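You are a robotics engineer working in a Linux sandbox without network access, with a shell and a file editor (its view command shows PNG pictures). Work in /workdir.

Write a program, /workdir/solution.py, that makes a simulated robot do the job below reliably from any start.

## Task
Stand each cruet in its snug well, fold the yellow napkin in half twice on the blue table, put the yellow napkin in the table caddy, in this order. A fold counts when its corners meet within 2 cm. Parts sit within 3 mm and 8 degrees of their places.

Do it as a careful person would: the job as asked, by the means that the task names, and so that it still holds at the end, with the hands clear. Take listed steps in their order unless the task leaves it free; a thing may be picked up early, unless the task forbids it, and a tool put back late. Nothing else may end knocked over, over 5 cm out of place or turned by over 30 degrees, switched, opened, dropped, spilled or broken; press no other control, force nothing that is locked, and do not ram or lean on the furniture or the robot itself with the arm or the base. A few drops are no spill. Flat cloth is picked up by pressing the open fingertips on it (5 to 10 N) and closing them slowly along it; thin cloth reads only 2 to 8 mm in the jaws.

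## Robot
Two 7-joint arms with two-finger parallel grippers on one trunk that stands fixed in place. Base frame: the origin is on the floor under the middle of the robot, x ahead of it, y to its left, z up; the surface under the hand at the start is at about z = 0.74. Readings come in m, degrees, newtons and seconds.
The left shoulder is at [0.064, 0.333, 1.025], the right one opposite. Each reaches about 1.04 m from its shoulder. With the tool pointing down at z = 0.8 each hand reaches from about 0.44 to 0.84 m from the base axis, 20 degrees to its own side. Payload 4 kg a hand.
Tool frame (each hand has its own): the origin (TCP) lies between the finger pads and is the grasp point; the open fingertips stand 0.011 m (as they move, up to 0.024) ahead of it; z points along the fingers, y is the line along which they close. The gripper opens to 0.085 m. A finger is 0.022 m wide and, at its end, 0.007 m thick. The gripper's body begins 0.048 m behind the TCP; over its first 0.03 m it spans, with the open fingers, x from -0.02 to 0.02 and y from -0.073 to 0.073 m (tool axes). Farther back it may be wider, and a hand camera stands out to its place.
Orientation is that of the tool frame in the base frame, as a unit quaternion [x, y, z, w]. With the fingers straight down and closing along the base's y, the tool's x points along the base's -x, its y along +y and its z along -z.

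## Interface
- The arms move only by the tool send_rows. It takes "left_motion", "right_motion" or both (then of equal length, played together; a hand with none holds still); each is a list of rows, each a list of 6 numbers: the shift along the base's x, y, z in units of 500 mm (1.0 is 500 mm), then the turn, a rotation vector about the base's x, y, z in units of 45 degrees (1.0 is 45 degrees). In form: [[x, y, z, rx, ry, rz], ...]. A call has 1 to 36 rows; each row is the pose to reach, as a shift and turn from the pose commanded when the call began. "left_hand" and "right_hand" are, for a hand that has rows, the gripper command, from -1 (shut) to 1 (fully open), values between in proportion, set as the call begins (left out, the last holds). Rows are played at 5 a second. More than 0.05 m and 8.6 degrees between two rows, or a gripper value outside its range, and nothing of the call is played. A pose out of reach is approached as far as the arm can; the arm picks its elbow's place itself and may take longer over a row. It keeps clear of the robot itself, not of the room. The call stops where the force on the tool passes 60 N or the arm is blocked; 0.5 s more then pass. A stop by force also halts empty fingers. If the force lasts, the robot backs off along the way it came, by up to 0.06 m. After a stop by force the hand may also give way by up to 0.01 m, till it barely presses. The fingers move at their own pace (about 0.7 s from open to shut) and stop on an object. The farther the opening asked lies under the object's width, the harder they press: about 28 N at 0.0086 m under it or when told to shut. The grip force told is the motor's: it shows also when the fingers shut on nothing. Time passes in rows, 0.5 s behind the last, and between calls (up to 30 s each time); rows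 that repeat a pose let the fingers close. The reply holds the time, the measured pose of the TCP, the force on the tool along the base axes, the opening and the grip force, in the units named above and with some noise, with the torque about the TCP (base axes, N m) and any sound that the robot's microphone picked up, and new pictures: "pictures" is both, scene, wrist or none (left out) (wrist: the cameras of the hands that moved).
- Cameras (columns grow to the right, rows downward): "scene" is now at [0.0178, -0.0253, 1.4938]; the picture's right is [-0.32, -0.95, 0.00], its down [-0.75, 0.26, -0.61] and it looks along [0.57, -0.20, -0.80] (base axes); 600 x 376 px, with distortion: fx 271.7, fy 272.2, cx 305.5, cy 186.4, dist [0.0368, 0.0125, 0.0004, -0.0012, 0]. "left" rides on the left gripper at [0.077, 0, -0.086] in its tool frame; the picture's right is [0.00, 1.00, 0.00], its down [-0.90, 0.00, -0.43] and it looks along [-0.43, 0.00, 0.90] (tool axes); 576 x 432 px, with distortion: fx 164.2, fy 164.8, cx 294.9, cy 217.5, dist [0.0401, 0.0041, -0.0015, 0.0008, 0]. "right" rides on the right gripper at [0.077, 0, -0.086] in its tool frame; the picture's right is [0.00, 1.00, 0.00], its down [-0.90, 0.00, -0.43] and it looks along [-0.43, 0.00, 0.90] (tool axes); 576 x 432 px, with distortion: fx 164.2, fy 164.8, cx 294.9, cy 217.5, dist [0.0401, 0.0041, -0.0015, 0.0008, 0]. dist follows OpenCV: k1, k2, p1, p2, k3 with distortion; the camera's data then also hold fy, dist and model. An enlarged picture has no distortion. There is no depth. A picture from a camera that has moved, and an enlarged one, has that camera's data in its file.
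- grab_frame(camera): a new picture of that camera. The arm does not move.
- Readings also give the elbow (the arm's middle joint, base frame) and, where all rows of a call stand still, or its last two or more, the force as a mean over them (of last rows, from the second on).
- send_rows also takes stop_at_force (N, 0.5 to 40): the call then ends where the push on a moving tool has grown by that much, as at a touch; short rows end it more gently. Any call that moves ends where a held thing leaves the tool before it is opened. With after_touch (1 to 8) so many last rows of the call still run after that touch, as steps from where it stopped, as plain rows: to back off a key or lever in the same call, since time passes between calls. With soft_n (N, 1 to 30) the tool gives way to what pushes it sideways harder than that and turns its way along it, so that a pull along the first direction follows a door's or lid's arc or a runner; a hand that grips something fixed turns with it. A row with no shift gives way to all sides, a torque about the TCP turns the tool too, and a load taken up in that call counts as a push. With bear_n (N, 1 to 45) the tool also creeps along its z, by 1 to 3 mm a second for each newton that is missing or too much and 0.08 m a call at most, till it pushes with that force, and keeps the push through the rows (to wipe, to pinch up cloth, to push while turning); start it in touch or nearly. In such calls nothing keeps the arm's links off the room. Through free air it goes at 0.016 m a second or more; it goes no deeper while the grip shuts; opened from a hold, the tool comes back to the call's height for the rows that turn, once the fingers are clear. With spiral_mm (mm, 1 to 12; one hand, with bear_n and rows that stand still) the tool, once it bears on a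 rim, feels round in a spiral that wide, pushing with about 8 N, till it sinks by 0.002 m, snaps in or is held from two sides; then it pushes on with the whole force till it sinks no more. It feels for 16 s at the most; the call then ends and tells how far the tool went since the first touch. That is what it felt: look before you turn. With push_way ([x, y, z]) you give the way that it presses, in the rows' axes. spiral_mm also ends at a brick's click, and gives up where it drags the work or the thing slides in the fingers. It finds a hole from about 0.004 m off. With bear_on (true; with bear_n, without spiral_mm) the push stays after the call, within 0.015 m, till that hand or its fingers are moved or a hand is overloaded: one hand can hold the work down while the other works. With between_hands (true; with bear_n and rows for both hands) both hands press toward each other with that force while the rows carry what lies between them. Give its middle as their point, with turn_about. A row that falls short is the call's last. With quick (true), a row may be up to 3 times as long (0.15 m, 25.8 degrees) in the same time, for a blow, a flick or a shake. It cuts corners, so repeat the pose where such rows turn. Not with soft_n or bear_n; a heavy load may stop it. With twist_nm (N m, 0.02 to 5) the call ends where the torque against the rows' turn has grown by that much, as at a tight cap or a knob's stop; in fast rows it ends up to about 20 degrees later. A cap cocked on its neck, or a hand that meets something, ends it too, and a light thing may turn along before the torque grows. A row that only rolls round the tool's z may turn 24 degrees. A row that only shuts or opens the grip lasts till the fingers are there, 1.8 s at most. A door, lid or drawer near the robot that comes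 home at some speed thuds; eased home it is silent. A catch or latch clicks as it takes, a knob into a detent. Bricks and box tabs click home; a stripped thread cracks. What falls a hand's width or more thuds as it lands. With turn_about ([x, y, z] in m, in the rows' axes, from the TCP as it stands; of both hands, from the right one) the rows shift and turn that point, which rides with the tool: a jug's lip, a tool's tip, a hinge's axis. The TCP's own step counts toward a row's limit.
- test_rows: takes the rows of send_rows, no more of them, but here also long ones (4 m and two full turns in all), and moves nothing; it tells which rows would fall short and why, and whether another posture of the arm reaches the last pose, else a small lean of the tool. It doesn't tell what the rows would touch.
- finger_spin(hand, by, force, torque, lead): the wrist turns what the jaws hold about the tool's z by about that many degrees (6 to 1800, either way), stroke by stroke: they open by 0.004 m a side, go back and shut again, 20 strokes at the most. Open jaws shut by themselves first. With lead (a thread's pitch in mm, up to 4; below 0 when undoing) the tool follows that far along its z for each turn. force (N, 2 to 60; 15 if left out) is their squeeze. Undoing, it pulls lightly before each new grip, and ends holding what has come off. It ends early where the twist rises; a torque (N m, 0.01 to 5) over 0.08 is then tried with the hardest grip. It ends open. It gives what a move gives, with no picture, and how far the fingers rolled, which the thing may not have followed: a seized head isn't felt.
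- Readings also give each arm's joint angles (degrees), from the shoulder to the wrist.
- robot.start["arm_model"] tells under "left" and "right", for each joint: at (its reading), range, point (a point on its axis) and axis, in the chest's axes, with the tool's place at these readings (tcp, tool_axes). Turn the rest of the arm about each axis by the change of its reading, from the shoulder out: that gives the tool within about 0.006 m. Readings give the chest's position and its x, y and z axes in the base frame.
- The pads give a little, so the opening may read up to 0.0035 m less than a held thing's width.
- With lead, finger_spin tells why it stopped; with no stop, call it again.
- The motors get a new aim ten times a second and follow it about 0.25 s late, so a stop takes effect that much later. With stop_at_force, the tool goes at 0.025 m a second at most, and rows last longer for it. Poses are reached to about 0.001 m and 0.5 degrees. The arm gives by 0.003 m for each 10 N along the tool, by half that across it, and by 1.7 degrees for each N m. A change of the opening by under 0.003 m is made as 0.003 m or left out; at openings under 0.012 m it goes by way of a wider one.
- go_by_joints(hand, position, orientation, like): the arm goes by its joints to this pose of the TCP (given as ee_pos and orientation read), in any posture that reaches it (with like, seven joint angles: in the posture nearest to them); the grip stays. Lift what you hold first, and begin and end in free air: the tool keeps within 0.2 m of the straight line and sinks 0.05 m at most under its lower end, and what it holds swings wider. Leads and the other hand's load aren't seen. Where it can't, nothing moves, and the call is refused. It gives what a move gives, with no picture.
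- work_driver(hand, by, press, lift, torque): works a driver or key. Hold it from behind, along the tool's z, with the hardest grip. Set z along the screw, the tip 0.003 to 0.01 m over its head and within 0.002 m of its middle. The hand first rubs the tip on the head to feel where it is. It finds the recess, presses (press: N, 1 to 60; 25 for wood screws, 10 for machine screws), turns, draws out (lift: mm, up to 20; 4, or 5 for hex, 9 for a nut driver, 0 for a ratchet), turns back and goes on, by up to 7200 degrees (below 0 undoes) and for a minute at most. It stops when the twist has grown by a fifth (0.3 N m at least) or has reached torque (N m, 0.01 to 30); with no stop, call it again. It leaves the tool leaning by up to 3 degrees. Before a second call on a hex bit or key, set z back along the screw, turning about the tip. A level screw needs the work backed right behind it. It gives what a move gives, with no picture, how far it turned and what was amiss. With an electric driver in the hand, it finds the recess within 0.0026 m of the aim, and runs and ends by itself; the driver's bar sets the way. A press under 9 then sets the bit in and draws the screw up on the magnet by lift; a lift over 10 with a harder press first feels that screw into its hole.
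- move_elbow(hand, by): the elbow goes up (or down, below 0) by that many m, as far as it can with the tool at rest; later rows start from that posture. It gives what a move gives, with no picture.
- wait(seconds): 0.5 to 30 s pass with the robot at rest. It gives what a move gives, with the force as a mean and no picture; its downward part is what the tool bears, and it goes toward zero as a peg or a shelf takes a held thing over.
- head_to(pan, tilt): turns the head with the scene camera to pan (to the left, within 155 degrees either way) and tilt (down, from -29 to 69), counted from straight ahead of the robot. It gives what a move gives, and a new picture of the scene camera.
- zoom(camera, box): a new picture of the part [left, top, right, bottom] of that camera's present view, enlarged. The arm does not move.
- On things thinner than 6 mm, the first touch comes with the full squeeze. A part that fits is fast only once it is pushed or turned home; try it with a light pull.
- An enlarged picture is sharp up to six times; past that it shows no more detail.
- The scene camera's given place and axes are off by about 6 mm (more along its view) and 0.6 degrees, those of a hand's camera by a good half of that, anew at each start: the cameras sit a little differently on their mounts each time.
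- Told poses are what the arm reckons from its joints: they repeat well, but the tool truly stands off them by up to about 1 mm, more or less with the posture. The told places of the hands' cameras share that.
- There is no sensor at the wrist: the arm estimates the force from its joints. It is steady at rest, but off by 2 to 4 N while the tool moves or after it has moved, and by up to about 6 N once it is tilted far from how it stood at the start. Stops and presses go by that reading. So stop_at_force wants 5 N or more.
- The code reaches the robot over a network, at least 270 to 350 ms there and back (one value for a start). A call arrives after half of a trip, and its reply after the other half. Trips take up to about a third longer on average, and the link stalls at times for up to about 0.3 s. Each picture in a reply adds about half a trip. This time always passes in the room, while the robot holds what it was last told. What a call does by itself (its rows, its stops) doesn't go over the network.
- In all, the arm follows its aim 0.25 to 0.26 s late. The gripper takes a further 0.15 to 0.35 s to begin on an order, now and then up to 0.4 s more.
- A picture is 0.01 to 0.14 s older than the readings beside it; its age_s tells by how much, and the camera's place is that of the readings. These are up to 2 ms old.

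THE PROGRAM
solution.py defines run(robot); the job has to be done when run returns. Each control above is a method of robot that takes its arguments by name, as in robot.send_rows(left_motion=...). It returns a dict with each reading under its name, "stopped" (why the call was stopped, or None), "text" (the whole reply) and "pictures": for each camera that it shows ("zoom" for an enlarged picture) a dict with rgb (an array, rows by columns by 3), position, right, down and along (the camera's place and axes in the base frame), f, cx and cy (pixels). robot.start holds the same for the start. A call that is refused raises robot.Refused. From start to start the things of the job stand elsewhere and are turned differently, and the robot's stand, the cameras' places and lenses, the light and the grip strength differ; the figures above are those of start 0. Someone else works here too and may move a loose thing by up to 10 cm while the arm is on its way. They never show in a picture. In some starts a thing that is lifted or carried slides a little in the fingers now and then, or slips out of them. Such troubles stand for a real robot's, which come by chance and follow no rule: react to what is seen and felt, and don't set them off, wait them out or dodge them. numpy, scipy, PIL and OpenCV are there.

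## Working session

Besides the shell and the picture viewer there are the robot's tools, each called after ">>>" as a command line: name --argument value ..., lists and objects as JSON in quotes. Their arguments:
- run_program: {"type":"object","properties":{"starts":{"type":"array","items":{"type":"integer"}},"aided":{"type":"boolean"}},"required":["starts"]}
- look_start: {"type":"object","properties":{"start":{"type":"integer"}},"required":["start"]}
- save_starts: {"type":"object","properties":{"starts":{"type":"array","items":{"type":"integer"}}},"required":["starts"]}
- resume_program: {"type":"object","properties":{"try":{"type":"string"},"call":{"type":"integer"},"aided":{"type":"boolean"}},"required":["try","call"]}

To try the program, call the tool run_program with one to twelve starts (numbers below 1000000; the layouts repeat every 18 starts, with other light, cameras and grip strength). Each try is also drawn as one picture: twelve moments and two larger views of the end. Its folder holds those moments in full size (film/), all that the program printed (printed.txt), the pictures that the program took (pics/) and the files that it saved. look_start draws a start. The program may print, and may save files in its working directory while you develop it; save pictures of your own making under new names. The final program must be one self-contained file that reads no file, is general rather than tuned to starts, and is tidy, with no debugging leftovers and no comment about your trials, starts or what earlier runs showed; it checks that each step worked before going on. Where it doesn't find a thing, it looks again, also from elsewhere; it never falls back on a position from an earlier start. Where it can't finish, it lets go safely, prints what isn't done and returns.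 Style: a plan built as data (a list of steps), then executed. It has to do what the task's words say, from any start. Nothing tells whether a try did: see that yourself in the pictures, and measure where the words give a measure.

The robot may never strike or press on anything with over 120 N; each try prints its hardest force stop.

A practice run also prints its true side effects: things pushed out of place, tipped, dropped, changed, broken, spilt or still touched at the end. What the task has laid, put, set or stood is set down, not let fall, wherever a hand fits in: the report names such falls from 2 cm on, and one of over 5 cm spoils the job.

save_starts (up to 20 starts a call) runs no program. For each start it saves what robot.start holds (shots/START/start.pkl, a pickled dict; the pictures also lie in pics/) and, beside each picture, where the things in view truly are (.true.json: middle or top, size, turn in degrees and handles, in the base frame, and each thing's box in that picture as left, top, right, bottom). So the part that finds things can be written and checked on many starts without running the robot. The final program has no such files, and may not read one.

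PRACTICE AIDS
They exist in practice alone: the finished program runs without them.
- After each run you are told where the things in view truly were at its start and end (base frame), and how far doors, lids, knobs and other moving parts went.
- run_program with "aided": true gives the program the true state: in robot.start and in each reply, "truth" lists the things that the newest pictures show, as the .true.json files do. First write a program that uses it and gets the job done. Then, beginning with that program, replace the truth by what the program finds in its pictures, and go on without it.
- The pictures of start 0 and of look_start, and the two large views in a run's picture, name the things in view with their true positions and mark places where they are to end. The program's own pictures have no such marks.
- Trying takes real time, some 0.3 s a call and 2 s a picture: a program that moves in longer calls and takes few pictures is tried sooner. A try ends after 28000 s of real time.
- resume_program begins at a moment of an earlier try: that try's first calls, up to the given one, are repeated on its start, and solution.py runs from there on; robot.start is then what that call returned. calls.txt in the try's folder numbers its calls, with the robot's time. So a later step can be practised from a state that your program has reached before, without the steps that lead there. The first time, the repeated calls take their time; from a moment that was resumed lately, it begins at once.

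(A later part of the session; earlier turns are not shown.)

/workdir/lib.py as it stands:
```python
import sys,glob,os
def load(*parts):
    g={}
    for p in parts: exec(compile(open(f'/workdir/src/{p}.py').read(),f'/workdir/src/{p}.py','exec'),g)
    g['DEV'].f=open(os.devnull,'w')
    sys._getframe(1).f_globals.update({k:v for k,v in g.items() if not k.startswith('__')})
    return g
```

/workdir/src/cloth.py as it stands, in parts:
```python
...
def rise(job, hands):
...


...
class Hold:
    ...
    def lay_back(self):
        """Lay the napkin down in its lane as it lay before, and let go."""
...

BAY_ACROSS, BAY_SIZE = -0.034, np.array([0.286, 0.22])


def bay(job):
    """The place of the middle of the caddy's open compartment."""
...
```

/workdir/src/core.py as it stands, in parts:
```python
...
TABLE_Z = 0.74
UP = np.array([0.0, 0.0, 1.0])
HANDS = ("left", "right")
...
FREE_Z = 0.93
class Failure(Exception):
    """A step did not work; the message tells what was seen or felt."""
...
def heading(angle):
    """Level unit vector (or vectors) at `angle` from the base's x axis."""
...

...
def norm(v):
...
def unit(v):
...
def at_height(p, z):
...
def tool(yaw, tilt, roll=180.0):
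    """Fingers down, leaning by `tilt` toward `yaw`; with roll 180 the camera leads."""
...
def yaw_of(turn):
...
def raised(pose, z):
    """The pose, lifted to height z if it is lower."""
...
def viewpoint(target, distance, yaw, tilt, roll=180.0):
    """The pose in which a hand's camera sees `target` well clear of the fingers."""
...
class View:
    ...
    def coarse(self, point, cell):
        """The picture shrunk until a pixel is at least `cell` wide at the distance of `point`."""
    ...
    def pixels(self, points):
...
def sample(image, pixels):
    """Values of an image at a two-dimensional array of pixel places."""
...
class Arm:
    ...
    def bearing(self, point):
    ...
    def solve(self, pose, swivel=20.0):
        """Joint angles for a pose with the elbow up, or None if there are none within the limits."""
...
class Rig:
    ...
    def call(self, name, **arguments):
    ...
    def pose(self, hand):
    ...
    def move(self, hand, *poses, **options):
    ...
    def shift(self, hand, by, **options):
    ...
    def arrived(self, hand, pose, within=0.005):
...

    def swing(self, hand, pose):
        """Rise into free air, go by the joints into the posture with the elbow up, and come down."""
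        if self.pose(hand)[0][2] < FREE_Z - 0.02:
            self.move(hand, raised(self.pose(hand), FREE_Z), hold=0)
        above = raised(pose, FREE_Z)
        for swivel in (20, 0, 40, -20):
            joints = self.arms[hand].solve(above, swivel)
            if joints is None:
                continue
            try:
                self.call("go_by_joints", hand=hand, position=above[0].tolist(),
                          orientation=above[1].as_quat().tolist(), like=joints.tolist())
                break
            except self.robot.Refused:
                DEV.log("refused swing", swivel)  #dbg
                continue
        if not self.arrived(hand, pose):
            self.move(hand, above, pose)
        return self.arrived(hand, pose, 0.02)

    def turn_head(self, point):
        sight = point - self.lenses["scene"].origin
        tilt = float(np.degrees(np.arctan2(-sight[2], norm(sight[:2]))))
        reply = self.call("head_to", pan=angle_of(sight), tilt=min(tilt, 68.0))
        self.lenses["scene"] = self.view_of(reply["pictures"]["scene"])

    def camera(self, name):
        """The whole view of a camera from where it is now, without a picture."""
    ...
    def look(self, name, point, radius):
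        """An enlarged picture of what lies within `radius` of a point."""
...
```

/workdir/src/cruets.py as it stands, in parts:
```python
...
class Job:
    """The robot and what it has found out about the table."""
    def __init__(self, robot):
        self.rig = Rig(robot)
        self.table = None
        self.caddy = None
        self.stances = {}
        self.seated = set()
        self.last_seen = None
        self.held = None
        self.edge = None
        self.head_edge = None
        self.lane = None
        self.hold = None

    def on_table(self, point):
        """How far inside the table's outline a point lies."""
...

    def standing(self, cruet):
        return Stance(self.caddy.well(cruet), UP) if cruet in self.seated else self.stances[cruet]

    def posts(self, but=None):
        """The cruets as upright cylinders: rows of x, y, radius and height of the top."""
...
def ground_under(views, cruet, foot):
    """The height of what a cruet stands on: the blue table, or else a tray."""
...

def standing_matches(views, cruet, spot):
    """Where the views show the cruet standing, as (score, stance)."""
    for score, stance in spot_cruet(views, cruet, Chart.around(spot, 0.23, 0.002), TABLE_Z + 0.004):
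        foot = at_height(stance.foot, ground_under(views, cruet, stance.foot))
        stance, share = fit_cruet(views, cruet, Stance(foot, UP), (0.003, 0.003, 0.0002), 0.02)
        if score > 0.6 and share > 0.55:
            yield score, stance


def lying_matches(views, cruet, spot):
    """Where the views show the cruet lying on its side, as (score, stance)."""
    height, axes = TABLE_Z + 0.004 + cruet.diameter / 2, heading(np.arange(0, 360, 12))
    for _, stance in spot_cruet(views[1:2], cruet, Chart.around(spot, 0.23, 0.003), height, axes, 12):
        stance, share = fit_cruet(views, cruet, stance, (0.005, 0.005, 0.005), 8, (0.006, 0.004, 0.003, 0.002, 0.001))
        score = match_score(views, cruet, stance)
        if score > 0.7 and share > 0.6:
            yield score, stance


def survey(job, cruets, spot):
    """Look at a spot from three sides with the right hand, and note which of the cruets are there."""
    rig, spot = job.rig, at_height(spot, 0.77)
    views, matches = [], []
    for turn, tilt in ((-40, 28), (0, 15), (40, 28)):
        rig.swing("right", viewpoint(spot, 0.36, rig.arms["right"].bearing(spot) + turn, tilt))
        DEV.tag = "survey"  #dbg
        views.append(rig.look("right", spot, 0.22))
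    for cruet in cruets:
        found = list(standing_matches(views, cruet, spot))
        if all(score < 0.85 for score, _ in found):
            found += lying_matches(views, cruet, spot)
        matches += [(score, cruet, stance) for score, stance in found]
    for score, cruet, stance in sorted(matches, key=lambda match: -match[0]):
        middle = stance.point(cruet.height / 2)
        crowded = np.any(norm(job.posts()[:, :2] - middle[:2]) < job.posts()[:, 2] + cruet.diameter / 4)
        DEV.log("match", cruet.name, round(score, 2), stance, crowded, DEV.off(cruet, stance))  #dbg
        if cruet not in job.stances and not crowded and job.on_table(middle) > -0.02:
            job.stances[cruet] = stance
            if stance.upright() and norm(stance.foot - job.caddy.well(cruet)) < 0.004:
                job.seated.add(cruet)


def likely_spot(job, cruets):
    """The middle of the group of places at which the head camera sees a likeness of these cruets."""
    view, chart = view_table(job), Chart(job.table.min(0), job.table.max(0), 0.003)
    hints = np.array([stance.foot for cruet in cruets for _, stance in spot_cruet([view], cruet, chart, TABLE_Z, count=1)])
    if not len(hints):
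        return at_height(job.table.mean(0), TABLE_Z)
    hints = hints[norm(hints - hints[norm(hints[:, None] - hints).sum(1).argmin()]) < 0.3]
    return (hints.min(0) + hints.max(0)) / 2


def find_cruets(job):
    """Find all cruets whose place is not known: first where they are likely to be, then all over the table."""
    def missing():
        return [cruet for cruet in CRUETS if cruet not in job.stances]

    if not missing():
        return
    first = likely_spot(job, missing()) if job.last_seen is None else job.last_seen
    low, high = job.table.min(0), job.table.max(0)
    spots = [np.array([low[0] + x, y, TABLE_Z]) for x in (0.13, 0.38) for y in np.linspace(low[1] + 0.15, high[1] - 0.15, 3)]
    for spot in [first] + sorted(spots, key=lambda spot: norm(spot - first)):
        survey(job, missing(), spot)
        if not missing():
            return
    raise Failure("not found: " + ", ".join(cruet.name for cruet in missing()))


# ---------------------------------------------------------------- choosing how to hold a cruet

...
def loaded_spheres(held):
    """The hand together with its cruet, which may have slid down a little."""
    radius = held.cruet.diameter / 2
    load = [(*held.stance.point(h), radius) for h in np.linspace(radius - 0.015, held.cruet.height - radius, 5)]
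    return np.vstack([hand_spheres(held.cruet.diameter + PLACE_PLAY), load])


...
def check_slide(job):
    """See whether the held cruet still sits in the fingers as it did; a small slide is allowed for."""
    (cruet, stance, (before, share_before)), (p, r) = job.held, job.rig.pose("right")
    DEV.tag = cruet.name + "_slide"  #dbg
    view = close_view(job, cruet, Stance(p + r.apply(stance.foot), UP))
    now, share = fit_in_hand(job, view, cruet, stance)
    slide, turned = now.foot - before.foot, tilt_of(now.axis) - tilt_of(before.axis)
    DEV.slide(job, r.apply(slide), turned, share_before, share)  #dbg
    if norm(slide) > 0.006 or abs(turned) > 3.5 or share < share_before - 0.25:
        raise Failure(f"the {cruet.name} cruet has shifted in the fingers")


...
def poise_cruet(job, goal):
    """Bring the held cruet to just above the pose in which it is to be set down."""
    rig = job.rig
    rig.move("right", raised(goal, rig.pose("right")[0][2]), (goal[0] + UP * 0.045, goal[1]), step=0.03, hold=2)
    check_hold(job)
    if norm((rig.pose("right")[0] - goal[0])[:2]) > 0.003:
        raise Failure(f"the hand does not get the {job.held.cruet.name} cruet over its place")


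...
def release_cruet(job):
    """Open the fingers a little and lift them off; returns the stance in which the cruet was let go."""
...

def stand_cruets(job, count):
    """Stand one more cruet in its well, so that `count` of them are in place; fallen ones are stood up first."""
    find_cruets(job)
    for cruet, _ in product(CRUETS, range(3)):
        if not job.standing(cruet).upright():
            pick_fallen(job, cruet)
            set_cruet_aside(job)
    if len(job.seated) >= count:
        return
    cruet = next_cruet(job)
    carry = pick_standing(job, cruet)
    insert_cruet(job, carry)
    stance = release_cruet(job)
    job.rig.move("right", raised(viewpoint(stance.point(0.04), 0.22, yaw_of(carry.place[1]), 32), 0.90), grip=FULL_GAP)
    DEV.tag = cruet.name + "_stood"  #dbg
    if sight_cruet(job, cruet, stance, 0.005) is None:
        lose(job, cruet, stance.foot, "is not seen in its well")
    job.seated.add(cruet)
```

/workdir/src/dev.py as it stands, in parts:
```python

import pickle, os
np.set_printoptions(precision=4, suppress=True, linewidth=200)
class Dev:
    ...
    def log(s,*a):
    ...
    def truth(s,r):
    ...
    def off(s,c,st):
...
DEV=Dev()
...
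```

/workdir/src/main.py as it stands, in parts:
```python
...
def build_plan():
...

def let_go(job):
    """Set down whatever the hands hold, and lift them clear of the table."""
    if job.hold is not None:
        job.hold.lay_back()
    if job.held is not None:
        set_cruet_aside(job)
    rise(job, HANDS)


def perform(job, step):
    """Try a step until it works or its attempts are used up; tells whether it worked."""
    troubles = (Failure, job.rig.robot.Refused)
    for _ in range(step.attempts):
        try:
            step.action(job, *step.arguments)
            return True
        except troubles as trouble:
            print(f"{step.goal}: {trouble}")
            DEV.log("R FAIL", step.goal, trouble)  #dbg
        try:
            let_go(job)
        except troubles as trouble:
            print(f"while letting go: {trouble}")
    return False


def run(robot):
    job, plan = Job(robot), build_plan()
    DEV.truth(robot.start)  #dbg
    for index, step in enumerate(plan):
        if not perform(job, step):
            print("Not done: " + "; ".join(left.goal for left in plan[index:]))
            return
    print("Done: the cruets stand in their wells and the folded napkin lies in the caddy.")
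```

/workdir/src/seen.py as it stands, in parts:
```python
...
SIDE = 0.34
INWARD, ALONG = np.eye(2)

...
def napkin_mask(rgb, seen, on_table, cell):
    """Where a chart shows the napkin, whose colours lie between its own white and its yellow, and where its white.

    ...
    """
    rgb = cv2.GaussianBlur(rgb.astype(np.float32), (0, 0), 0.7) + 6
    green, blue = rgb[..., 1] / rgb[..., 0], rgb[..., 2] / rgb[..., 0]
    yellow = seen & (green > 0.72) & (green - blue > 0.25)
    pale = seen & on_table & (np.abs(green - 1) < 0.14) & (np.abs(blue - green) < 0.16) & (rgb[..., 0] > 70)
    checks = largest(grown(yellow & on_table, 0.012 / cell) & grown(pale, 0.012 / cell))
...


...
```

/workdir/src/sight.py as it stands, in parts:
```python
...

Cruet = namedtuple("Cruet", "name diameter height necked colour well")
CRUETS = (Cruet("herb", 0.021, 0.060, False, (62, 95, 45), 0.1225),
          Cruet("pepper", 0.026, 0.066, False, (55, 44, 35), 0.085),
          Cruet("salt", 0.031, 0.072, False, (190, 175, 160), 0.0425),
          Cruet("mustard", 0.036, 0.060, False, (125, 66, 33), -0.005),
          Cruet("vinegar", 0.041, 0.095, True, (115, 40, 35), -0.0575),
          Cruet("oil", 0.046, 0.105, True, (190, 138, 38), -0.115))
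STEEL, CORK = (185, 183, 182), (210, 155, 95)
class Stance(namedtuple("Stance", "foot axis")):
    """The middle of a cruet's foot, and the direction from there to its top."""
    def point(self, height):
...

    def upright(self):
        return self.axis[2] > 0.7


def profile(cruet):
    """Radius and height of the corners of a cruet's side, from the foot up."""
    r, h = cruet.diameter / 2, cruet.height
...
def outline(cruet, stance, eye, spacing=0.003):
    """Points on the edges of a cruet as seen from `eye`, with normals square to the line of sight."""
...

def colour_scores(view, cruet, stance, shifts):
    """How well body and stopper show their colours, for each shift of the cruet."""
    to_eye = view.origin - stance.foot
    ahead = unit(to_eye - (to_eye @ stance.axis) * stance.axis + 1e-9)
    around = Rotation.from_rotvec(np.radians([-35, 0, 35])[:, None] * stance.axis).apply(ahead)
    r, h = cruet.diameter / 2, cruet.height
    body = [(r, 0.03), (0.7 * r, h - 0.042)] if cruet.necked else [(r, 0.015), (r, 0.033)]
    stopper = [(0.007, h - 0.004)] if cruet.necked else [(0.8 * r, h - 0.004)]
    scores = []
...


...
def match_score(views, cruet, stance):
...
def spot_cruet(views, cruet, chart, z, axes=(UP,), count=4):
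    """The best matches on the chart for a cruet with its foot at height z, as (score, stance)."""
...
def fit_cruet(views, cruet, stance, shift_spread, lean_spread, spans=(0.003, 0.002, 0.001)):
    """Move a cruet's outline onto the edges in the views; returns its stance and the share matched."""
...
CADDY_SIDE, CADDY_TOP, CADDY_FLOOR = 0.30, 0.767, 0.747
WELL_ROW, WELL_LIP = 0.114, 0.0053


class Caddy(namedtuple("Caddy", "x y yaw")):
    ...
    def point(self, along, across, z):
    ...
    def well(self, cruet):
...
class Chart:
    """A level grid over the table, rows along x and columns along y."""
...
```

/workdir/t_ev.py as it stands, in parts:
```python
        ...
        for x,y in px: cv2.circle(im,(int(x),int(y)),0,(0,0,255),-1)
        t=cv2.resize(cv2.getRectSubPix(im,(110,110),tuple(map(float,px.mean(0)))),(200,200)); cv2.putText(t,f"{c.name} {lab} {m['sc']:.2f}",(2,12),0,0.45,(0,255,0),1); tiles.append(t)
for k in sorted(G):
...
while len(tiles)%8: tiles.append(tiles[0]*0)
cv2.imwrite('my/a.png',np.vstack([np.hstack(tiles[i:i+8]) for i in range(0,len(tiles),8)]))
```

```bash
cd /workdir; python t_ev.py 2>&1 | head -50; cat t_cache.py | head -30
```

```text
('herb', 'lie', 'TRUE') 1 0.78/0.7/4.4:0.6
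('herb', 'up', 'TRUE') 8 0.67/2.6/1.7:1.2 0.95/2.4/1.4:1.2 0.88/2.3/1.4:1.3 0.61/2.0/1.7:1.1 0.71/1.7/1.7:1.4 0.86/1.3/2.5:0.7 0.7/1.1/1.8:0.7 0.81/0.7/4.9:1.0
('herb', 'up', 'false') 3 0.61/0.9/1.7:0.7 0.61/1.1/0.8:3.6 0.68/1.3/0.7:0.6
('mustard', 'lie', 'TRUE') 3 0.79/3.9/0.2:5.2 0.92/3.1/2.9:0.3 0.92/3.0/2.9:0.3
('mustard', 'lie', 'near') 7 0.88/0.7/2.5:0.4 0.85/0.7/2.1:0.3 0.82/0.8/2.1:0.4 0.8/1.7/4.7:6.3 0.8/1.8/5.0:6.3 0.81/2.5/0.4:2.2 0.8/3.4/0.5:2.1
('mustard', 'up', 'TRUE') 8 0.96/2.3/2.9:0.7 1.07/2.0/2.2:0.8 1.07/1.5/1.6:0.7 1.06/1.0/2.7:0.8 1.1/0.9/1.6:0.8 0.98/0.9/3.6:1.0 0.99/0.9/4.6:0.6 1.16/0.7/1.5:0.8
('mustard', 'up', 'false') 6 0.7/0.9/0.4:1.0 0.65/1.0/0.3:1.5 0.64/1.0/0.5:1.3 0.87/1.3/0.6:4.1 0.6/1.6/1.7:1.4 0.83/1.7/0.4:1.0
('oil', 'lie', 'TRUE') 3 0.92/0.9/3.2:0.2 1.22/0.3/2.4:0.1 1.22/0.3/2.4:0.1
('oil', 'lie', 'near') 2 0.7/1.9/2.6:0.7 0.77/3.2/2.1:1.4
('oil', 'up', 'TRUE') 30 0.93/3.6/1.2:1.1 1.02/2.6/1.6:1.4 0.75/2.4/2.5:1.7 0.78/2.1/2.3:1.4 1.04/1.8/1.5:1.8 0.97/1.6/1.5:1.4 0.89/1.5/1.8:1.3 0.87/1.4/1.5:1.5
('oil', 'up', 'false') 1 0.6/1.3/1.5:1.9
('pepper', 'lie', 'TRUE') 1 0.76/0.4/0.4:1.5
('pepper', 'lie', 'false') 1 0.74/3.2/1.0:0.8
('pepper', 'lie', 'near') 2 0.76/1.4/4.2:4.8 0.74/2.1/7.2:1.9
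('pepper', 'up', 'TRUE') 8 0.89/2.8/3.7:0.9 1.11/1.9/4.6:0.6 0.92/1.6/3.9:0.6 0.9/1.6/3.2:0.5 0.88/1.5/4.0:0.4 0.83/1.5/4.4:0.6 0.86/1.4/3.7:0.4 0.89/1.0/5.0:0.6
('pepper', 'up', 'false') 9 0.74/0.3/2.5:2.5 0.69/1.0/3.7:1.5 0.6/1.0/4.8:0.7 0.68/1.1/2.9:1.3 0.68/1.2/2.4:1.0 0.64/1.2/2.6:1.2 0.69/1.2/3.5:0.6 0.68/2.0/1.5:1.3
('salt', 'lie', 'TRUE') 2 1.13/0.3/0.2:4.7 1.13/0.2/0.2:4.9
('salt', 'lie', 'false') 77 0.71/2.5/1.1:2.3 0.76/2.6/2.3:1.6 0.75/2.7/2.5:1.9 0.86/2.8/1.6:2.7 0.83/2.8/2.7:0.9 0.79/2.8/2.3:3.9 0.81/2.9/1.5:3.1 0.76/2.9/1.3:2.2
('salt', 'lie', 'near') 4 1.08/1.8/0.6:5.2 1.08/1.9/0.6:5.1 1.08/1.9/0.6:5.2 0.72/4.1/1.8:3.1
('salt', 'up', 'TRUE') 20 0.96/2.4/9.1:4.7 0.85/2.2/5.9:3.6 1.0/1.9/10.0:3.0 0.88/1.8/5.9:2.1 0.86/1.7/6.1:2.1 1.01/1.4/3.2:1.0 1.21/1.3/5.8:1.4 1.25/1.3/8.6:1.7
('salt', 'up', 'false') 73 0.78/1.0/0.6:0.6 0.67/1.1/6.9:0.7 0.68/1.1/6.7:0.7 0.67/1.3/2.8:0.5 0.63/1.3/5.5:0.9 0.66/1.3/0.2:0.2 0.63/1.4/0.6:0.2 0.66/1.5/0.4:0.3
('vinegar', 'lie', 'TRUE') 5 0.92/1.7/1.9:0.8 0.86/1.0/2.4:0.6 1.21/0.9/1.6:0.5 0.98/0.8/1.2:0.6 1.09/0.5/1.6:0.3
('vinegar', 'lie', 'near') 3 0.73/0.9/1.8:1.7 0.87/1.4/2.0:2.6 0.82/1.8/2.3:1.0
('vinegar', 'up', 'TRUE') 8 1.03/2.4/1.7:0.8 0.95/2.3/1.7:0.9 0.78/2.0/3.2:1.4 0.99/1.9/2.6:0.9 0.97/1.7/1.1:0.6 0.87/1.5/1.3:0.8 0.98/1.5/1.4:1.4 0.95/0.9/1.0:0.6
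('vinegar', 'up', 'false') 1 0.61/1.2/2.3:1.1
from t_disc import *
out=[]
for d in sorted(sum([glob.glob(f'runs/{g}') for g in sys.argv[1].split(',')],[])):
    fs=sorted(glob.glob(d+'/v*survey.pkl')); done=set()
    for k in range(0,min(len(fs),3*int(sys.argv[2])),3):
        views=[load_view(f) for f in fs[k:k+3]]; T={t['name'].split()[0]:t for v in views for t in v.d['truth'] if 'cruet' in t['name']}
        spot=views[1].on_plane(np.array(views[1].rgb.shape[1::-1])/2,0.77)
        for c in CRUETS:
            t=T.get(c.name); lying=t and 45<t['tilt']<135
            if k and not lying and c.name not in('salt','oil'): continue
            if lying and (c.name,tuple(t['centre'])) in done: continue
            if lying: done.add((c.name,tuple(t['centre'])))
            ms=list(standing_matches(views,c,spot))+(list(lying_matches(views,c,spot)) if lying or (c.name in('salt','oil') and k<4) else [])
            for sc,st in ms:
                e=norm(st.point(c.height/2)-t['centre']) if t else 9
                out.append(dict(fs=fs[k:k+3],c=CRUETS.index(c),sc=sc,st=tuple(st),e=e,t=t))
pickle.dump(out,open(sys.argv[3],'wb'))
```

```bash
cd /workdir; grep -h "^R slide" runs/033*/log.txt | awk '{print}' | head -60; grep -c "^R slide" runs/0*/log.txt | grep -v ":0" | head -20
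```

```text
R slide herb [-0.5 -0.3 -0.2] -0.2 0.84 0.81 true [-0.9 -0.2  0.8] tilt 0
R slide pepper [ 0.1  0.1 -0.1] -0.1 0.9 0.75 true [-0.3  0.6 -1.3] tilt 0
R slide salt [-0.5 -0.4  3.2] 0.7 0.96 0.81 true [-1.2  0.2 -1. ] tilt 0
R slide mustard [ 0.2  0.3 -0.2] -0.3 0.89 0.85 true [-0.9  0.9 -1. ] tilt 1
R slide vinegar [1.8 0.5 0.7] -2.4 0.8 0.86 true [-0.1  1.2  0.5] tilt 0
R slide oil [-0.3 -0.1  0.1] -0.1 0.88 0.9 true [-1.   0.1  0.4] tilt 0
R slide herb [0.4 0.1 0.5] 0.4 0.88 0.83 true [ 0.6  0.3 -1.7] tilt 0
R slide pepper [2.1 0.4 2.5] 1.4 0.68 0.66 true [1.6 3.1 0.5] tilt 0
R slide salt [ 0.6 -0.8 -0.2] 0.1 0.77 0.79 true [1.  3.5 0.4] tilt 180
R slide mustard [ 0.9  1.2 -0.8] -0.3 0.9 0.6 true [  2.1 -19.6   6.8] tilt 117
R slide mustard [ 1.2 -0.2  0.2] -0.1 0.91 0.83 true [1.9 1.6 0.7] tilt 0
R slide vinegar [-0.7 -0.4 -0. ] -0.1 0.85 0.81 true [1.2 0.9 0.2] tilt 0
R slide oil [ 1.5 -0.1  0.7] -0.0 0.93 0.9 true [2.5 0.7 1.6] tilt 0
R slide oil [ 0.6 -1.1  0.4] 0.0 0.93 0.9 true [1.6 0.  1.1] tilt 1
R slide herb [-1.2  1.   0.5] -0.2 0.78 0.79 true [ 1.6  1.  -0.4] tilt 0
R slide pepper [-5.3 -2.5 -1.1] 5.7 0.65 0.72 true [ 1.4  0.6 -3.1] tilt 3
R slide pepper [-0.2  0.1 -0.4] 0.2 0.75 0.82 true [ 2.8 -0.5 -0. ] tilt 0
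R slide salt [-0.7  1.3  0.2] -0.1 0.77 0.79 true [ 2.2  1.2 -0.7] tilt 0
R slide mustard [-0.2  1.   0.3] -0.3 0.89 0.85 true [ 2.6  0.7 -0.2] tilt 0
R slide vinegar [-0.7  0.7  0.5] -0.3 0.94 0.88 true [1.8 0.6 0.6] tilt 0
R slide oil [-1.2  0.5  0.5] -0.0 0.85 0.82 true [2.1 1.  0.2] tilt 0
R slide herb [-0.9 -0.1 -0.7] -0.3 0.89 0.79 true [ 2.4 -0.2  0.2] tilt 0
R slide pepper [-0.7 -0.7 -5.6] -1.5 0.74 0.7 true [ 2.   5.2 -1.3] tilt 180
R slide salt [-0.2  0.6 -1.4] 0.4 0.89 0.73 true [ 0.4  2.5 -2.6] tilt 0
R slide mustard [-1.1  2.6  2.4] -0.6 0.96 0.88 true [ 0.5  2.  -0.8] tilt 2
R slide vinegar [-0.9  1.6  0.4] -0.1 0.88 0.81 true [1.6 3.1 0.2] tilt 0
R slide oil [ 3.2 -1.   2.1] 0.3 0.88 0.72 true [ 2.   1.3 -5.9] tilt 0
runs/033_start1/log.txt:6
runs/033_start2/log.txt:8
runs/033_start3/log.txt:7
runs/033_start5/log.txt:6
```

```bash
cd /workdir; python - <<'EOF'
import re
def sub(f,a,b,n=1):
    s=open(f).read(); assert s.count(a)>=1,(f,a); open(f,'w').write(s.replace(a,b,n))
# --- sight: cap contrast and mottling
sub('src/sight.py','''def colour_scores(view, cruet, stance, shifts):
    """How well body and stopper show their colours, for each shift of the cruet."""
    to_eye = view.origin - stance.foot
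    ahead = unit(to_eye - (to_eye @ stance.axis) * stance.axis + 1e-9)
    around = Rotation.from_rotvec(np.radians([-35, 0, 35])[:, None] * stance.axis).apply(ahead)
    r, h = cruet.diameter / 2, cruet.height
''','''def facing_side(view, stance, angles):
    """Directions square to a cruet's axis, at these angles from the one toward the camera."""
    to_eye = view.origin - stance.foot
    ahead = unit(to_eye - (to_eye @ stance.axis) * stance.axis + 1e-9)
    return Rotation.from_rotvec(np.radians(angles)[:, None] * stance.axis).apply(ahead)


def side_colours(view, cruet, stance, heights):
    """The colours across the side of a cruet that faces the camera, a row for each height."""
    view, around = view.coarse(stance.foot, 0.0008), facing_side(view, stance, np.linspace(-50, 50, 7))
    return sample(view.rgb, view.pixels(stance.point(heights[:, None, None]) + around * cruet.diameter / 2)) + 8.0


def cap_contrast(views, cruet, stance):
    """How sharply a steel cap stands out from the body below it."""
    heights = cruet.height - np.array([0.007, 0.009, 0.017, 0.019])
    rows = [np.sqrt(side_colours(view, cruet, stance, heights)) for view in views]
    return np.mean([np.median(norm(row[:2].mean(0) - row[2:].mean(0))) for row in rows])


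def is_checks(views, cruet, stance):
    """Whether a match for the white salt cruet is the napkin: changing in tint along its length, or without a cap."""
    rows = [side_colours(view, cruet, stance, np.linspace(0.005, cruet.height - 0.017, 12)) for view in views]
    mottled = np.mean([np.median((row[..., 2] / row.sum(-1)).std(0)) for row in rows]) > 0.027
    return mottled or cap_contrast(views, cruet, stance) < 2.5


def colour_scores(view, cruet, stance, shifts):
    """How well body and stopper show their colours, for each shift of the cruet."""
    around, r, h = facing_side(view, stance, [-35, 0, 35]), cruet.diameter / 2, cruet.height
''')
sub('src/sight.py','''    def upright(self):
        return self.axis[2] > 0.7
''','''    def upright(self):
        return self.axis[2] > 0.7

    def reversed(self, height):
        return Stance(self.point(height), -self.axis)
''')
EOF
cat > t_ev2.py <<'EOF'
from lib import *
import collections,functools,pickle
load('core','dev','sight','seen','cruets')
lv=functools.lru_cache(None)(load_view)
M=[m for f in glob.glob('my/c?.pkl') for m in pickle.load(open(f,'rb'))]
for m in M:
    c=CRUETS[m['c']]; st=Stance(*m['st']); views=[lv(f) for f in m['fs']]
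    lab='TRUE' if m['e']<0.006 else 'near' if m['e']<0.03 else 'false'
    if not st.upright() and not c.necked and cap_contrast(views,c,st.reversed(c.height))>cap_contrast(views,c,st): st=st.reversed(c.height)
    if c.name=='salt':
        k=is_checks(views,c,st)
        if k==(lab!='false'): print(lab,st.upright(),round(m['sc'],2),round(cap_contrast(views,c,st),1),k,m['fs'][0][5:30])
EOF
python t_ev2.py | sort -k3 -r | head -50
```

```text
false True 0.86 3.5 False 014_start31/v181_survey.p
false False 0.86 2.7 False 014_start31/v157_survey.p
false False 0.75 2.5 False 033_start5/v064_survey.pk
false True 0.71 4.4 False 033_start5/v156_survey.pk
false True 0.71 2.6 False 033_start3/v064_survey.pk
false True 0.69 6.0 False 033_start4/v081_survey.pk
false True 0.68 6.7 False 029_start7/v140_survey.pk
false True 0.67 6.9 False 029_start7/v109_survey.pk
false True 0.67 5.3 False 033_start4/v027_survey.pk
false True 0.67 2.8 False 033_start0/v026_survey.pk
false True 0.67 2.6 False 033_start1/v182_survey.pk
false True 0.65 2.5 False 033_start3/v156_survey.pk
false True 0.64 6.2 False 033_start0/v046_survey.pk
false True 0.63 5.5 False 033_start0/v073_survey.pk
false True 0.61 4.2 False 033_start5/v025_survey.pk
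```

```bash
cd /workdir; cat > t_ev3.py <<'EOF'
from lib import *
import collections,functools,pickle
load('core','dev','sight','seen','cruets')
lv=functools.lru_cache(None)(load_view)
M=[m for f in glob.glob('my/c?.pkl') for m in pickle.load(open(f,'rb'))]; tiles=[]
for m in M:
    c=CRUETS[m['c']]; st=Stance(*m['st']); 
    if c.name!='salt' or m['e']<0.03 or m['sc']<0.7: continue
    views=[lv(f) for f in m['fs']]
    if not st.upright() and cap_contrast(views,c,st.reversed(c.height))>cap_contrast(views,c,st): st=st.reversed(c.height)
    if is_checks(views,c,st): continue
    print(m['t'],st)
    for v in views:
        im=v.rgb[...,::-1].copy(); px=v.pixels(outline(c,st,v.origin,0.002)[0])
        for x,y in px: cv2.circle(im,(int(x),int(y)),0,(0,0,255),-1)
        t=cv2.resize(cv2.getRectSubPix(im,(150,150),tuple(map(float,px.mean(0)))),(240,240)); cv2.putText(t,f"{m['sc']:.2f}",(2,12),0,0.45,(0,255,0),1); tiles.append(t)
while len(tiles)%6: tiles.append(tiles[0]*0)
cv2.imwrite('my/a.png',np.vstack([np.hstack(tiles[i:i+6]) for i in range(0,len(tiles),6)]))
EOF
python t_ev3.py | cut -c1-300 | head
```

```text
{'name': 'salt cruet', 'centre': [0.712, -0.06, 0.783], 'size': [0.031, 0.031, 0.072], 'yaw': 92.0, 'tilt': 0, 'foot_top_z': [0.747, 0.819]} Stance(foot=array([ 0.6646, -0.2374,  0.7458]), axis=array([-0.1737, -0.9848,  0.0077]))
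{'name': 'salt cruet', 'centre': [0.712, -0.06, 0.783], 'size': [0.031, 0.031, 0.072], 'yaw': 92.0, 'tilt': 0, 'foot_top_z': [0.747, 0.819]} Stance(foot=array([ 0.6719, -0.0683,  0.7457]), axis=array([ 0.0001, -0.0002,  1.    ]))
{'name': 'salt cruet', 'centre': [0.505, -0.65, 0.782], 'size': [0.031, 0.031, 0.072], 'yaw': -77.0, 'tilt': 0, 'foot_top_z': [0.746, 0.818]} Stance(foot=array([ 0.588 , -0.3114,  0.746 ]), axis=array([-0.0001,  0.0002,  1.    ]))
{'name': 'salt cruet', 'centre': [0.581, -0.783, 0.782], 'size': [0.031, 0.031, 0.072], 'yaw': -155.0, 'tilt': 0, 'foot_top_z': [0.746, 0.818]} Stance(foot=array([ 0.5484, -0.388 ,  0.7401]), axis=array([0.1925, 0.9271, 0.3217]))
{'name': 'salt cruet', 'centre': [0.747, -0.077, 0.783], 'size': [0.031, 0.031, 0.072], 'yaw': -24.0, 'tilt': 0, 'foot_top_z': [0.747, 0.819]} Stance(foot=array([ 0.6174, -0.5941,  0.7397]), axis=array([-0.0001, -0.    ,  1.    ]))
```

View /workdir/my/a.png

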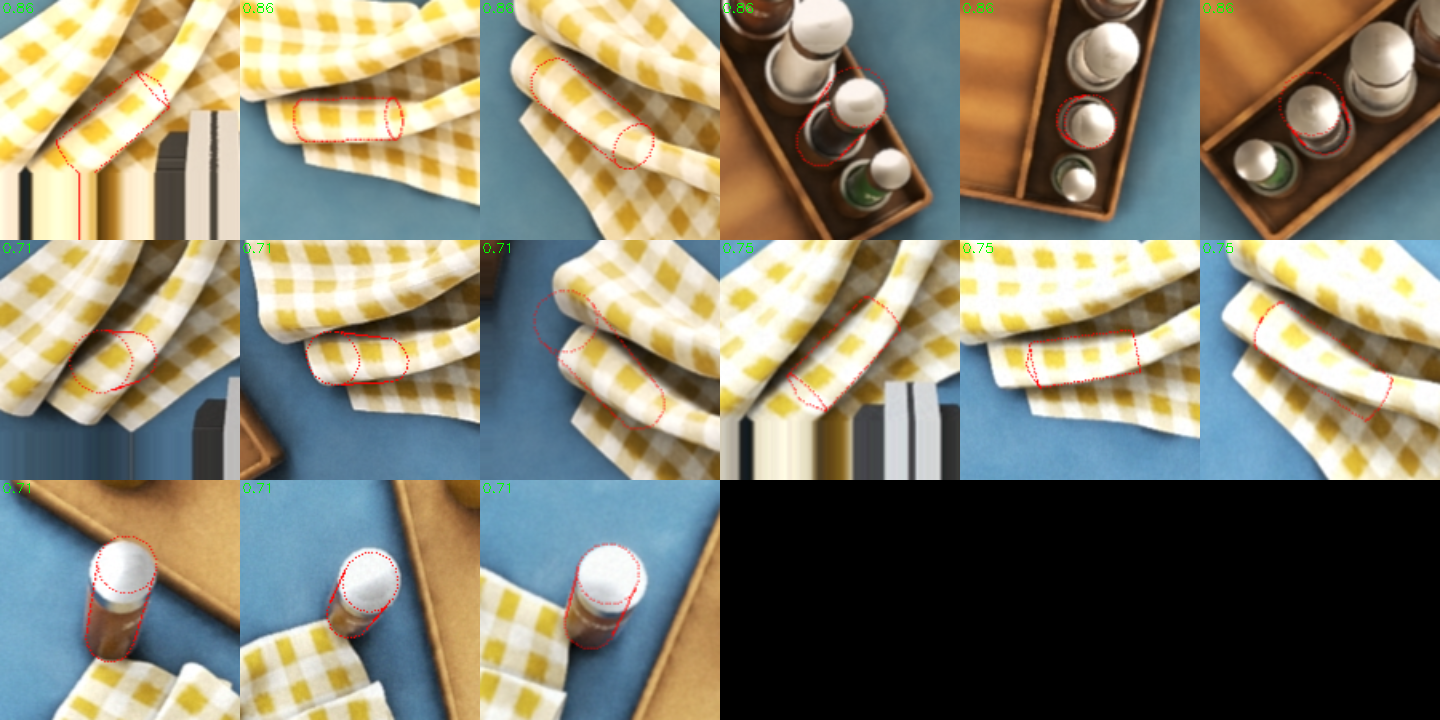

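```bash
cd /workdir; cat > t_ev2.py <<'EOF'
from lib import *
import collections,functools,pickle
load('core','dev','sight','seen','cruets')
lv=functools.lru_cache(None)(load_view)
M=[m for f in glob.glob('my/c?.pkl') for m in pickle.load(open(f,'rb'))]
G=collections.defaultdict(list)
for m in M:
    c=CRUETS[m['c']]; st=Stance(*m['st']); views=[lv(f) for f in m['fs']]
    lab='TRUE' if m['e']<0.006 else 'near' if m['e']<0.03 else 'false'
    if not st.upright() and not c.necked and cap_contrast(views,c,st.reversed(c.height))>cap_contrast(views,c,st): st=st.reversed(c.height)
    if c.name=='salt':
        r=np.array([side_colours(v,c,st,np.linspace(0.015,c.height-0.004,16)) for v in views])
        g,b=r[...,1]/r[...,0],r[...,2]/r[...,0]
        y=((g>0.72)&(g-b>0.25)).mean()
        G[lab,bool(st.upright())].append((round(float(y),2),round(float(m['sc']),2),round(float(cap_contrast(views,c,st)),1)))
for k,v in G.items(): print(k,len(v),sorted(v,reverse=k[0]!='false')[:45 if k==('false',True) else 12])
EOF
python t_ev2.py | head -50
```

```text
('TRUE', True) 20 [(0.03, 1.01, 3.2), (0.01, 1.22, 7.5), (0.01, 1.08, 3.2), (0.0, 1.26, 9.1), (0.0, 1.25, 8.6), (0.0, 1.25, 6.5), (0.0, 1.21, 8.1), (0.0, 1.21, 5.8), (0.0, 1.2, 6.5), (0.0, 1.18, 6.3), (0.0, 1.17, 7.0), (0.0, 1.17, 6.2)]
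('false', True) 73 [(0.0, 0.6, 3.8), (0.0, 0.6, 4.5), (0.0, 0.61, 4.4), (0.0, 0.61, 5.1), (0.0, 0.61, 5.7), (0.0, 0.63, 2.5), (0.0, 0.64, 8.9), (0.0, 0.67, 3.6), (0.0, 0.69, 6.0), (0.0, 0.71, 2.4), (0.0, 0.72, 2.4), (0.0, 0.72, 8.5), (0.0, 0.74, 8.4), (0.01, 0.7, 2.0), (0.02, 0.86, 3.5), (0.03, 0.67, 2.8), (0.03, 0.67, 5.3), (0.05, 0.64, 5.3), (0.05, 0.65, 2.6), (0.07, 0.75, 0.8), (0.08, 0.71, 4.4), (0.09, 0.63, 1.4), (0.09, 0.66, 0.2), (0.1, 0.63, 5.5), (0.1, 0.78, 0.6), (0.12, 0.61, 4.2), (0.13, 0.64, 6.2), (0.14, 0.63, 1.2), (0.14, 0.82, 1.1), (0.16, 0.61, 0.5), (0.16, 0.62, 1.0), (0.16, 0.67, 2.6), (0.16, 0.75, 0.8), (0.16, 0.8, 0.5), (0.18, 0.65, 2.1), (0.18, 0.71, 2.6), (0.19, 0.67, 1.5), (0.21, 0.66, 0.4), (0.22, 0.6, 1.8), (0.22, 0.63, 0.6), (0.22, 0.66, 0.7), (0.23, 0.61, 1.0), (0.24, 0.64, 0.7), (0.24, 0.7, 1.3), (0.25, 0.65, 2.5)]
('false', False) 77 [(0.14, 0.75, 2.5), (0.17, 0.83, 2.7), (0.19, 0.82, 4.8), (0.2, 0.74, 1.8), (0.2, 0.8, 2.3), (0.22, 0.74, 2.6), (0.22, 0.75, 1.7), (0.22, 0.86, 2.1), (0.23, 0.7, 3.9), (0.23, 0.71, 2.3), (0.23, 0.72, 2.9), (0.23, 0.78, 3.3)]
('near', False) 4 [(0.05, 0.72, 3.1), (0.0, 1.08, 5.2), (0.0, 1.08, 5.2), (0.0, 1.08, 5.1)]
('TRUE', False) 2 [(0.0, 1.13, 4.9), (0.0, 1.13, 4.7)]
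```

```bash
cd /workdir; python - <<'EOF'
import re
def sub(f,a,b,n=1):
    s=open(f).read(); assert s.count(a)>=1,(f,a); open(f,'w').write(s.replace(a,b,n))
s=open('src/sight.py').read()
i,j=s.index('def is_checks'),s.index('def colour_scores')
s=s[:i]+'''def yellowish(rgb):
    green, blue = rgb[..., 1] / rgb[..., 0], rgb[..., 2] / rgb[..., 0]
    return (green > 0.72) & (green - blue > 0.25)


def shows_checks(views, cruet, stance):
    """Whether a match lies on the napkin, whose rolled folds look like a pale cruet."""
    heights = np.linspace(0.015, cruet.height - 0.004, 16)
    return not cruet.necked and np.mean([yellowish(side_colours(view, cruet, stance, heights)) for view in views]) > 0.07


'''+s[j:]
open('src/sight.py','w').write(s)
sub('src/sight.py','''Cruet = namedtuple("Cruet", "name diameter height necked colour well")
CRUETS = (Cruet("herb", 0.021, 0.060, False, (62, 95, 45), 0.1225),
          Cruet("pepper", 0.026, 0.066, False, (55, 44, 35), 0.085),
          Cruet("salt", 0.031, 0.072, False, (190, 175, 160), 0.0425),
          Cruet("mustard", 0.036, 0.060, False, (125, 66, 33), -0.005),
          Cruet("vinegar", 0.041, 0.095, True, (115, 40, 35), -0.0575),
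          Cruet("oil", 0.046, 0.105, True, (190, 138, 38), -0.115))''','''# `clarity` is the score of a good match for the cruet, and `well` its place along the caddy's row of wells.
Cruet = namedtuple("Cruet", "name diameter height necked colour clarity well")
CRUETS = (Cruet("herb", 0.021, 0.060, False, (62, 95, 45), 0.85, 0.1225),
          Cruet("pepper", 0.026, 0.066, False, (55, 44, 35), 0.9, 0.085),
          Cruet("salt", 0.031, 0.072, False, (190, 175, 160), 1.15, 0.0425),
          Cruet("mustard", 0.036, 0.060, False, (125, 66, 33), 1.0, -0.005),
          Cruet("vinegar", 0.041, 0.095, True, (115, 40, 35), 0.95, -0.0575),
          Cruet("oil", 0.046, 0.105, True, (190, 138, 38), 0.95, -0.115))''')
sub('src/seen.py','''    yellow = seen & (green > 0.72) & (green - blue > 0.25)
''','''    yellow = seen & yellowish(rgb)
''')
sub('src/seen.py','INWARD, ALONG = np.eye(2)','INWARD = np.array([1.0, 0.0])')
s=open('src/cruets.py').read()
i,j=s.index('def standing_matches'),s.index('def likely_spot')
s=s[:i]+'''def standing_matches(views, cruet, spot):
    """Where the views show the cruet standing, as (score, stance)."""
    for score, stance in spot_cruet(views, cruet, Chart.around(spot, 0.23, 0.002), TABLE_Z + 0.004):
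        foot = at_height(stance.foot, ground_under(views, cruet, stance.foot))
        stance, share = fit_cruet(views, cruet, Stance(foot, UP), (0.003, 0.003, 0.0002), 0.02)
        if share > 0.55:
            yield score, stance


def lying_matches(views, cruet, spot):
    """Where the views show the cruet lying on its side, as (score, stance); a cap tells the top from the foot."""
    def fit(stance):
        return fit_cruet(views, cruet, stance, (0.005, 0.005, 0.005), 8, (0.006, 0.004, 0.003, 0.002, 0.001))

    height, axes = TABLE_Z + 0.004 + cruet.diameter / 2, heading(np.arange(0, 360, 12))
    for _, stance in spot_cruet(views[1:2], cruet, Chart.around(spot, 0.23, 0.003), height, axes, 12):
        stance, share = fit(stance)
        score, reverse = match_score(views, cruet, stance), stance.reversed(cruet.height)
        if score > 0.7 and share > 0.6:
            wrong_way = not cruet.necked and cap_contrast(views, cruet, reverse) > cap_contrast(views, cruet, stance)
            yield score, fit(reverse)[0] if wrong_way else stance


def survey(job, cruets, spot, fallen):
    """Look at a spot from three sides with the right hand, and note which of the cruets stand or have fallen there."""
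    rig, spot = job.rig, at_height(spot, 0.77)
    views, matches = [], []
    for turn, tilt in ((-40, 28), (0, 15), (40, 28)):
        yaw = rig.arms["right"].bearing(spot) + turn
        rig.swing("right", viewpoint(spot + heading(yaw) * 0.03, 0.36, yaw, tilt))
        DEV.tag = "survey"  #dbg
        views.append(rig.look("right", spot, 0.22))
    for cruet in cruets:
        found = [match for match in standing_matches(views, cruet, spot) if not shows_checks(views, cruet, match[1])]
        if fallen and all(score < 0.9 * cruet.clarity for score, _ in found):
            found += [match for match in lying_matches(views, cruet, spot) if not shows_checks(views, cruet, match[1])]
        matches += [(score / cruet.clarity, cruet, stance) for score, stance in found if score > 0.68 * cruet.clarity]
    for score, cruet, stance in sorted(matches, key=lambda match: -match[0]):
        middle = stance.point(cruet.height / 2)
        crowded = np.any(norm(job.posts()[:, :2] - middle[:2]) < job.posts()[:, 2] + cruet.diameter / 4)
        DEV.log("match", cruet.name, round(score, 2), stance, crowded, DEV.off(cruet, stance))  #dbg
        if cruet not in job.stances and not crowded and job.on_table(middle) > -0.02:
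            job.stances[cruet] = stance
            if stance.upright() and norm(stance.foot - job.caddy.well(cruet)) < 0.004:
                job.seated.add(cruet)


'''+s[j:]
i,j=s.index('def find_cruets'),s.index('# ---------------------------------------------------------------- choosing how')
s=s[:i]+'''def search_spots(job):
    """Where to look for missing cruets, and whether for fallen ones: the likely places first, then all over the table."""
    if job.last_seen is not None:
        yield job.last_seen, True
    hint = likely_spot(job, job.missing())
    yield hint, job.last_seen is not None
    low, high = job.table.min(0), job.table.max(0)
    spots = [np.array([low[0] + x, y, TABLE_Z]) for x in (0.13, 0.38) for y in np.linspace(low[1] + 0.15, high[1] - 0.15, 3)]
    for spot in sorted(spots, key=lambda spot: norm(spot - (hint if job.last_seen is None else job.last_seen))):
        yield spot, True


def find_cruets(job):
    """Find all cruets whose place is not known."""
    spots = search_spots(job)
    while job.missing():
        spot, fallen = next(spots, (None, None))
        if spot is None:
            raise Failure("not found: " + ", ".join(cruet.name for cruet in job.missing()))
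        survey(job, job.missing(), spot, fallen)


'''+s[j:]
open('src/cruets.py','w').write(s)
sub('src/cruets.py','''    def standing(self, cruet):
''','''    def missing(self):
        return [cruet for cruet in CRUETS if cruet not in job_stances]

    def standing(self, cruet):
'''.replace('job_stances','self.stances'))
sub('src/cruets.py','np.linspace(radius - 0.015, held','np.linspace(radius - 0.028, held')
sub('src/cruets.py','share < share_before - 0.25','share < share_before - 0.21')
sub('src/cruets.py','''    rig.move("right", raised(goal, rig.pose("right")[0][2]), (goal[0] + UP * 0.045, goal[1]), step=0.03, hold=2)
''','''    above = raised(goal, rig.pose("right")[0][2])
    rig.move("right", above, above, above, (goal[0] + UP * 0.05, goal[1]), step=0.03, hold=2)
''')
sub('src/cruets.py','''def stand_cruets(job, count):''','''def put_cruet_down(job):
    """Lower the held cruet onto the caddy's floor just as the hand holds it."""
    rig, cruet = job.rig, job.held.cruet
    spot = (job.caddy.point(0, BAY_ACROSS, CADDY_FLOOR + 0.02), rig.pose("right")[1])
    rig.move("right", raised(rig.pose("right"), FREE_Z), raised(spot, FREE_Z), step=0.03)
    if job.on_table(rig.pose("right")[0]) < 0.05:
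        raise Failure(f"the hand does not get the {cruet.name} cruet over the table")
    rig.shift("right", UP * (spot[0][2] - FREE_Z), step=0.01, stop_at_force=9)
    job.stances[cruet] = release_cruet(job)


def stand_cruets(job, count):''')
sub('src/cloth.py','''BAY_ACROSS, BAY_SIZE = -0.034, np.array([0.286, 0.22])


''','')
sub('src/sight.py','''WELL_ROW, WELL_LIP = 0.114, 0.0053
''','''WELL_ROW, WELL_LIP = 0.114, 0.0053
BAY_ACROSS, BAY_SIZE = -0.034, np.array([0.286, 0.22])
''')
# swing
s=open('src/core.py').read()
i,j=s.index('    def swing(self'),s.index('    def turn_head')
s=s[:i]+'''    def by_joints(self, hand, pose):
        """Go by the joints into a posture with the elbow up; tells whether the robot took one."""
        for swivel in (20, 0, 40, -20):
            joints = self.arms[hand].solve(pose, swivel)
            if joints is None:
                continue
            try:
                self.call("go_by_joints", hand=hand, position=pose[0].tolist(),
                          orientation=pose[1].as_quat().tolist(), like=joints.tolist())
                return True
            except self.robot.Refused:
                DEV.log("R refused swing", swivel, str(sys.exc_info()[1])[:200])  #dbg
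                continue
        return False

    def swing(self, hand, pose):
        """Rise into free air, go by the joints to above the pose, if need be in two legs, and come down."""
        if self.pose(hand)[0][2] < FREE_Z - 0.02:
            self.move(hand, raised(self.pose(hand), FREE_Z), hold=0)
        above = raised(pose, FREE_Z)
        if not self.by_joints(hand, above) and self.arms[hand].solve(above) is not None:
            self.by_joints(hand, (at_height((self.pose(hand)[0] + above[0]) / 2, 1.02), tool(yaw_of(above[1]), 25)))
            self.by_joints(hand, above)
        if not self.arrived(hand, pose):
            self.move(hand, above, pose)
        return self.arrived(hand, pose, 0.02)

'''+s[j:]
open('src/core.py','w').write(s)
sub('src/dev.py','import pickle, os','import pickle, os, sys')
s=open('src/main.py').read()
i=s.index('def let_go')
s=s[:i]+'''def let_go(job):
    """Set down whatever the hands hold, and lift them clear of the table."""
    if job.hold is not None:
        job.hold.lay_back()
    for set_down in (set_cruet_aside, put_cruet_down):
        if job.held is not None:
            attempt(job, "set the cruet down", set_down)
    if job.held is not None:
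        raise Failure(f"the {job.held.cruet.name} cruet is still in the hand")
    rise(job, HANDS)


def attempt(job, goal, action, *arguments):
    """Try an action once; tells whether it worked, and prints what was amiss if not."""
    try:
        action(job, *arguments)
        return True
    except (Failure, job.rig.robot.Refused) as trouble:
        print(f"{goal}: {trouble}")
        DEV.log("R FAIL", goal, trouble)  #dbg
        return False


def perform(job, step):
    """Try a step, each time with empty hands, until it works or its attempts are used up."""
    for _ in range(step.attempts):
        if attempt(job, step.goal, step.action, *step.arguments):
            return True
        if not any(attempt(job, "let go", let_go) for _ in range(2)):
            break
    return False


def run(robot):
    job, plan = Job(robot), build_plan()
    DEV.truth(robot.start)  #dbg
    for index, step in enumerate(plan):
        if not perform(job, step):
            print("Not done: " + "; ".join(left.goal for left in plan[index:]))
            return
    print("Done: the cruets stand in their wells and the folded napkin lies in the caddy.")
'''
open('src/main.py','w').write(s)
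EOF
grep -n "ALONG" src/cloth.py src/seen.py | head; python mk.py core dev sight seen cruets cloth main; python -m pyflakes solution.py 2>&1 | head
```

```text
python3.13: No module named pyflakes
```

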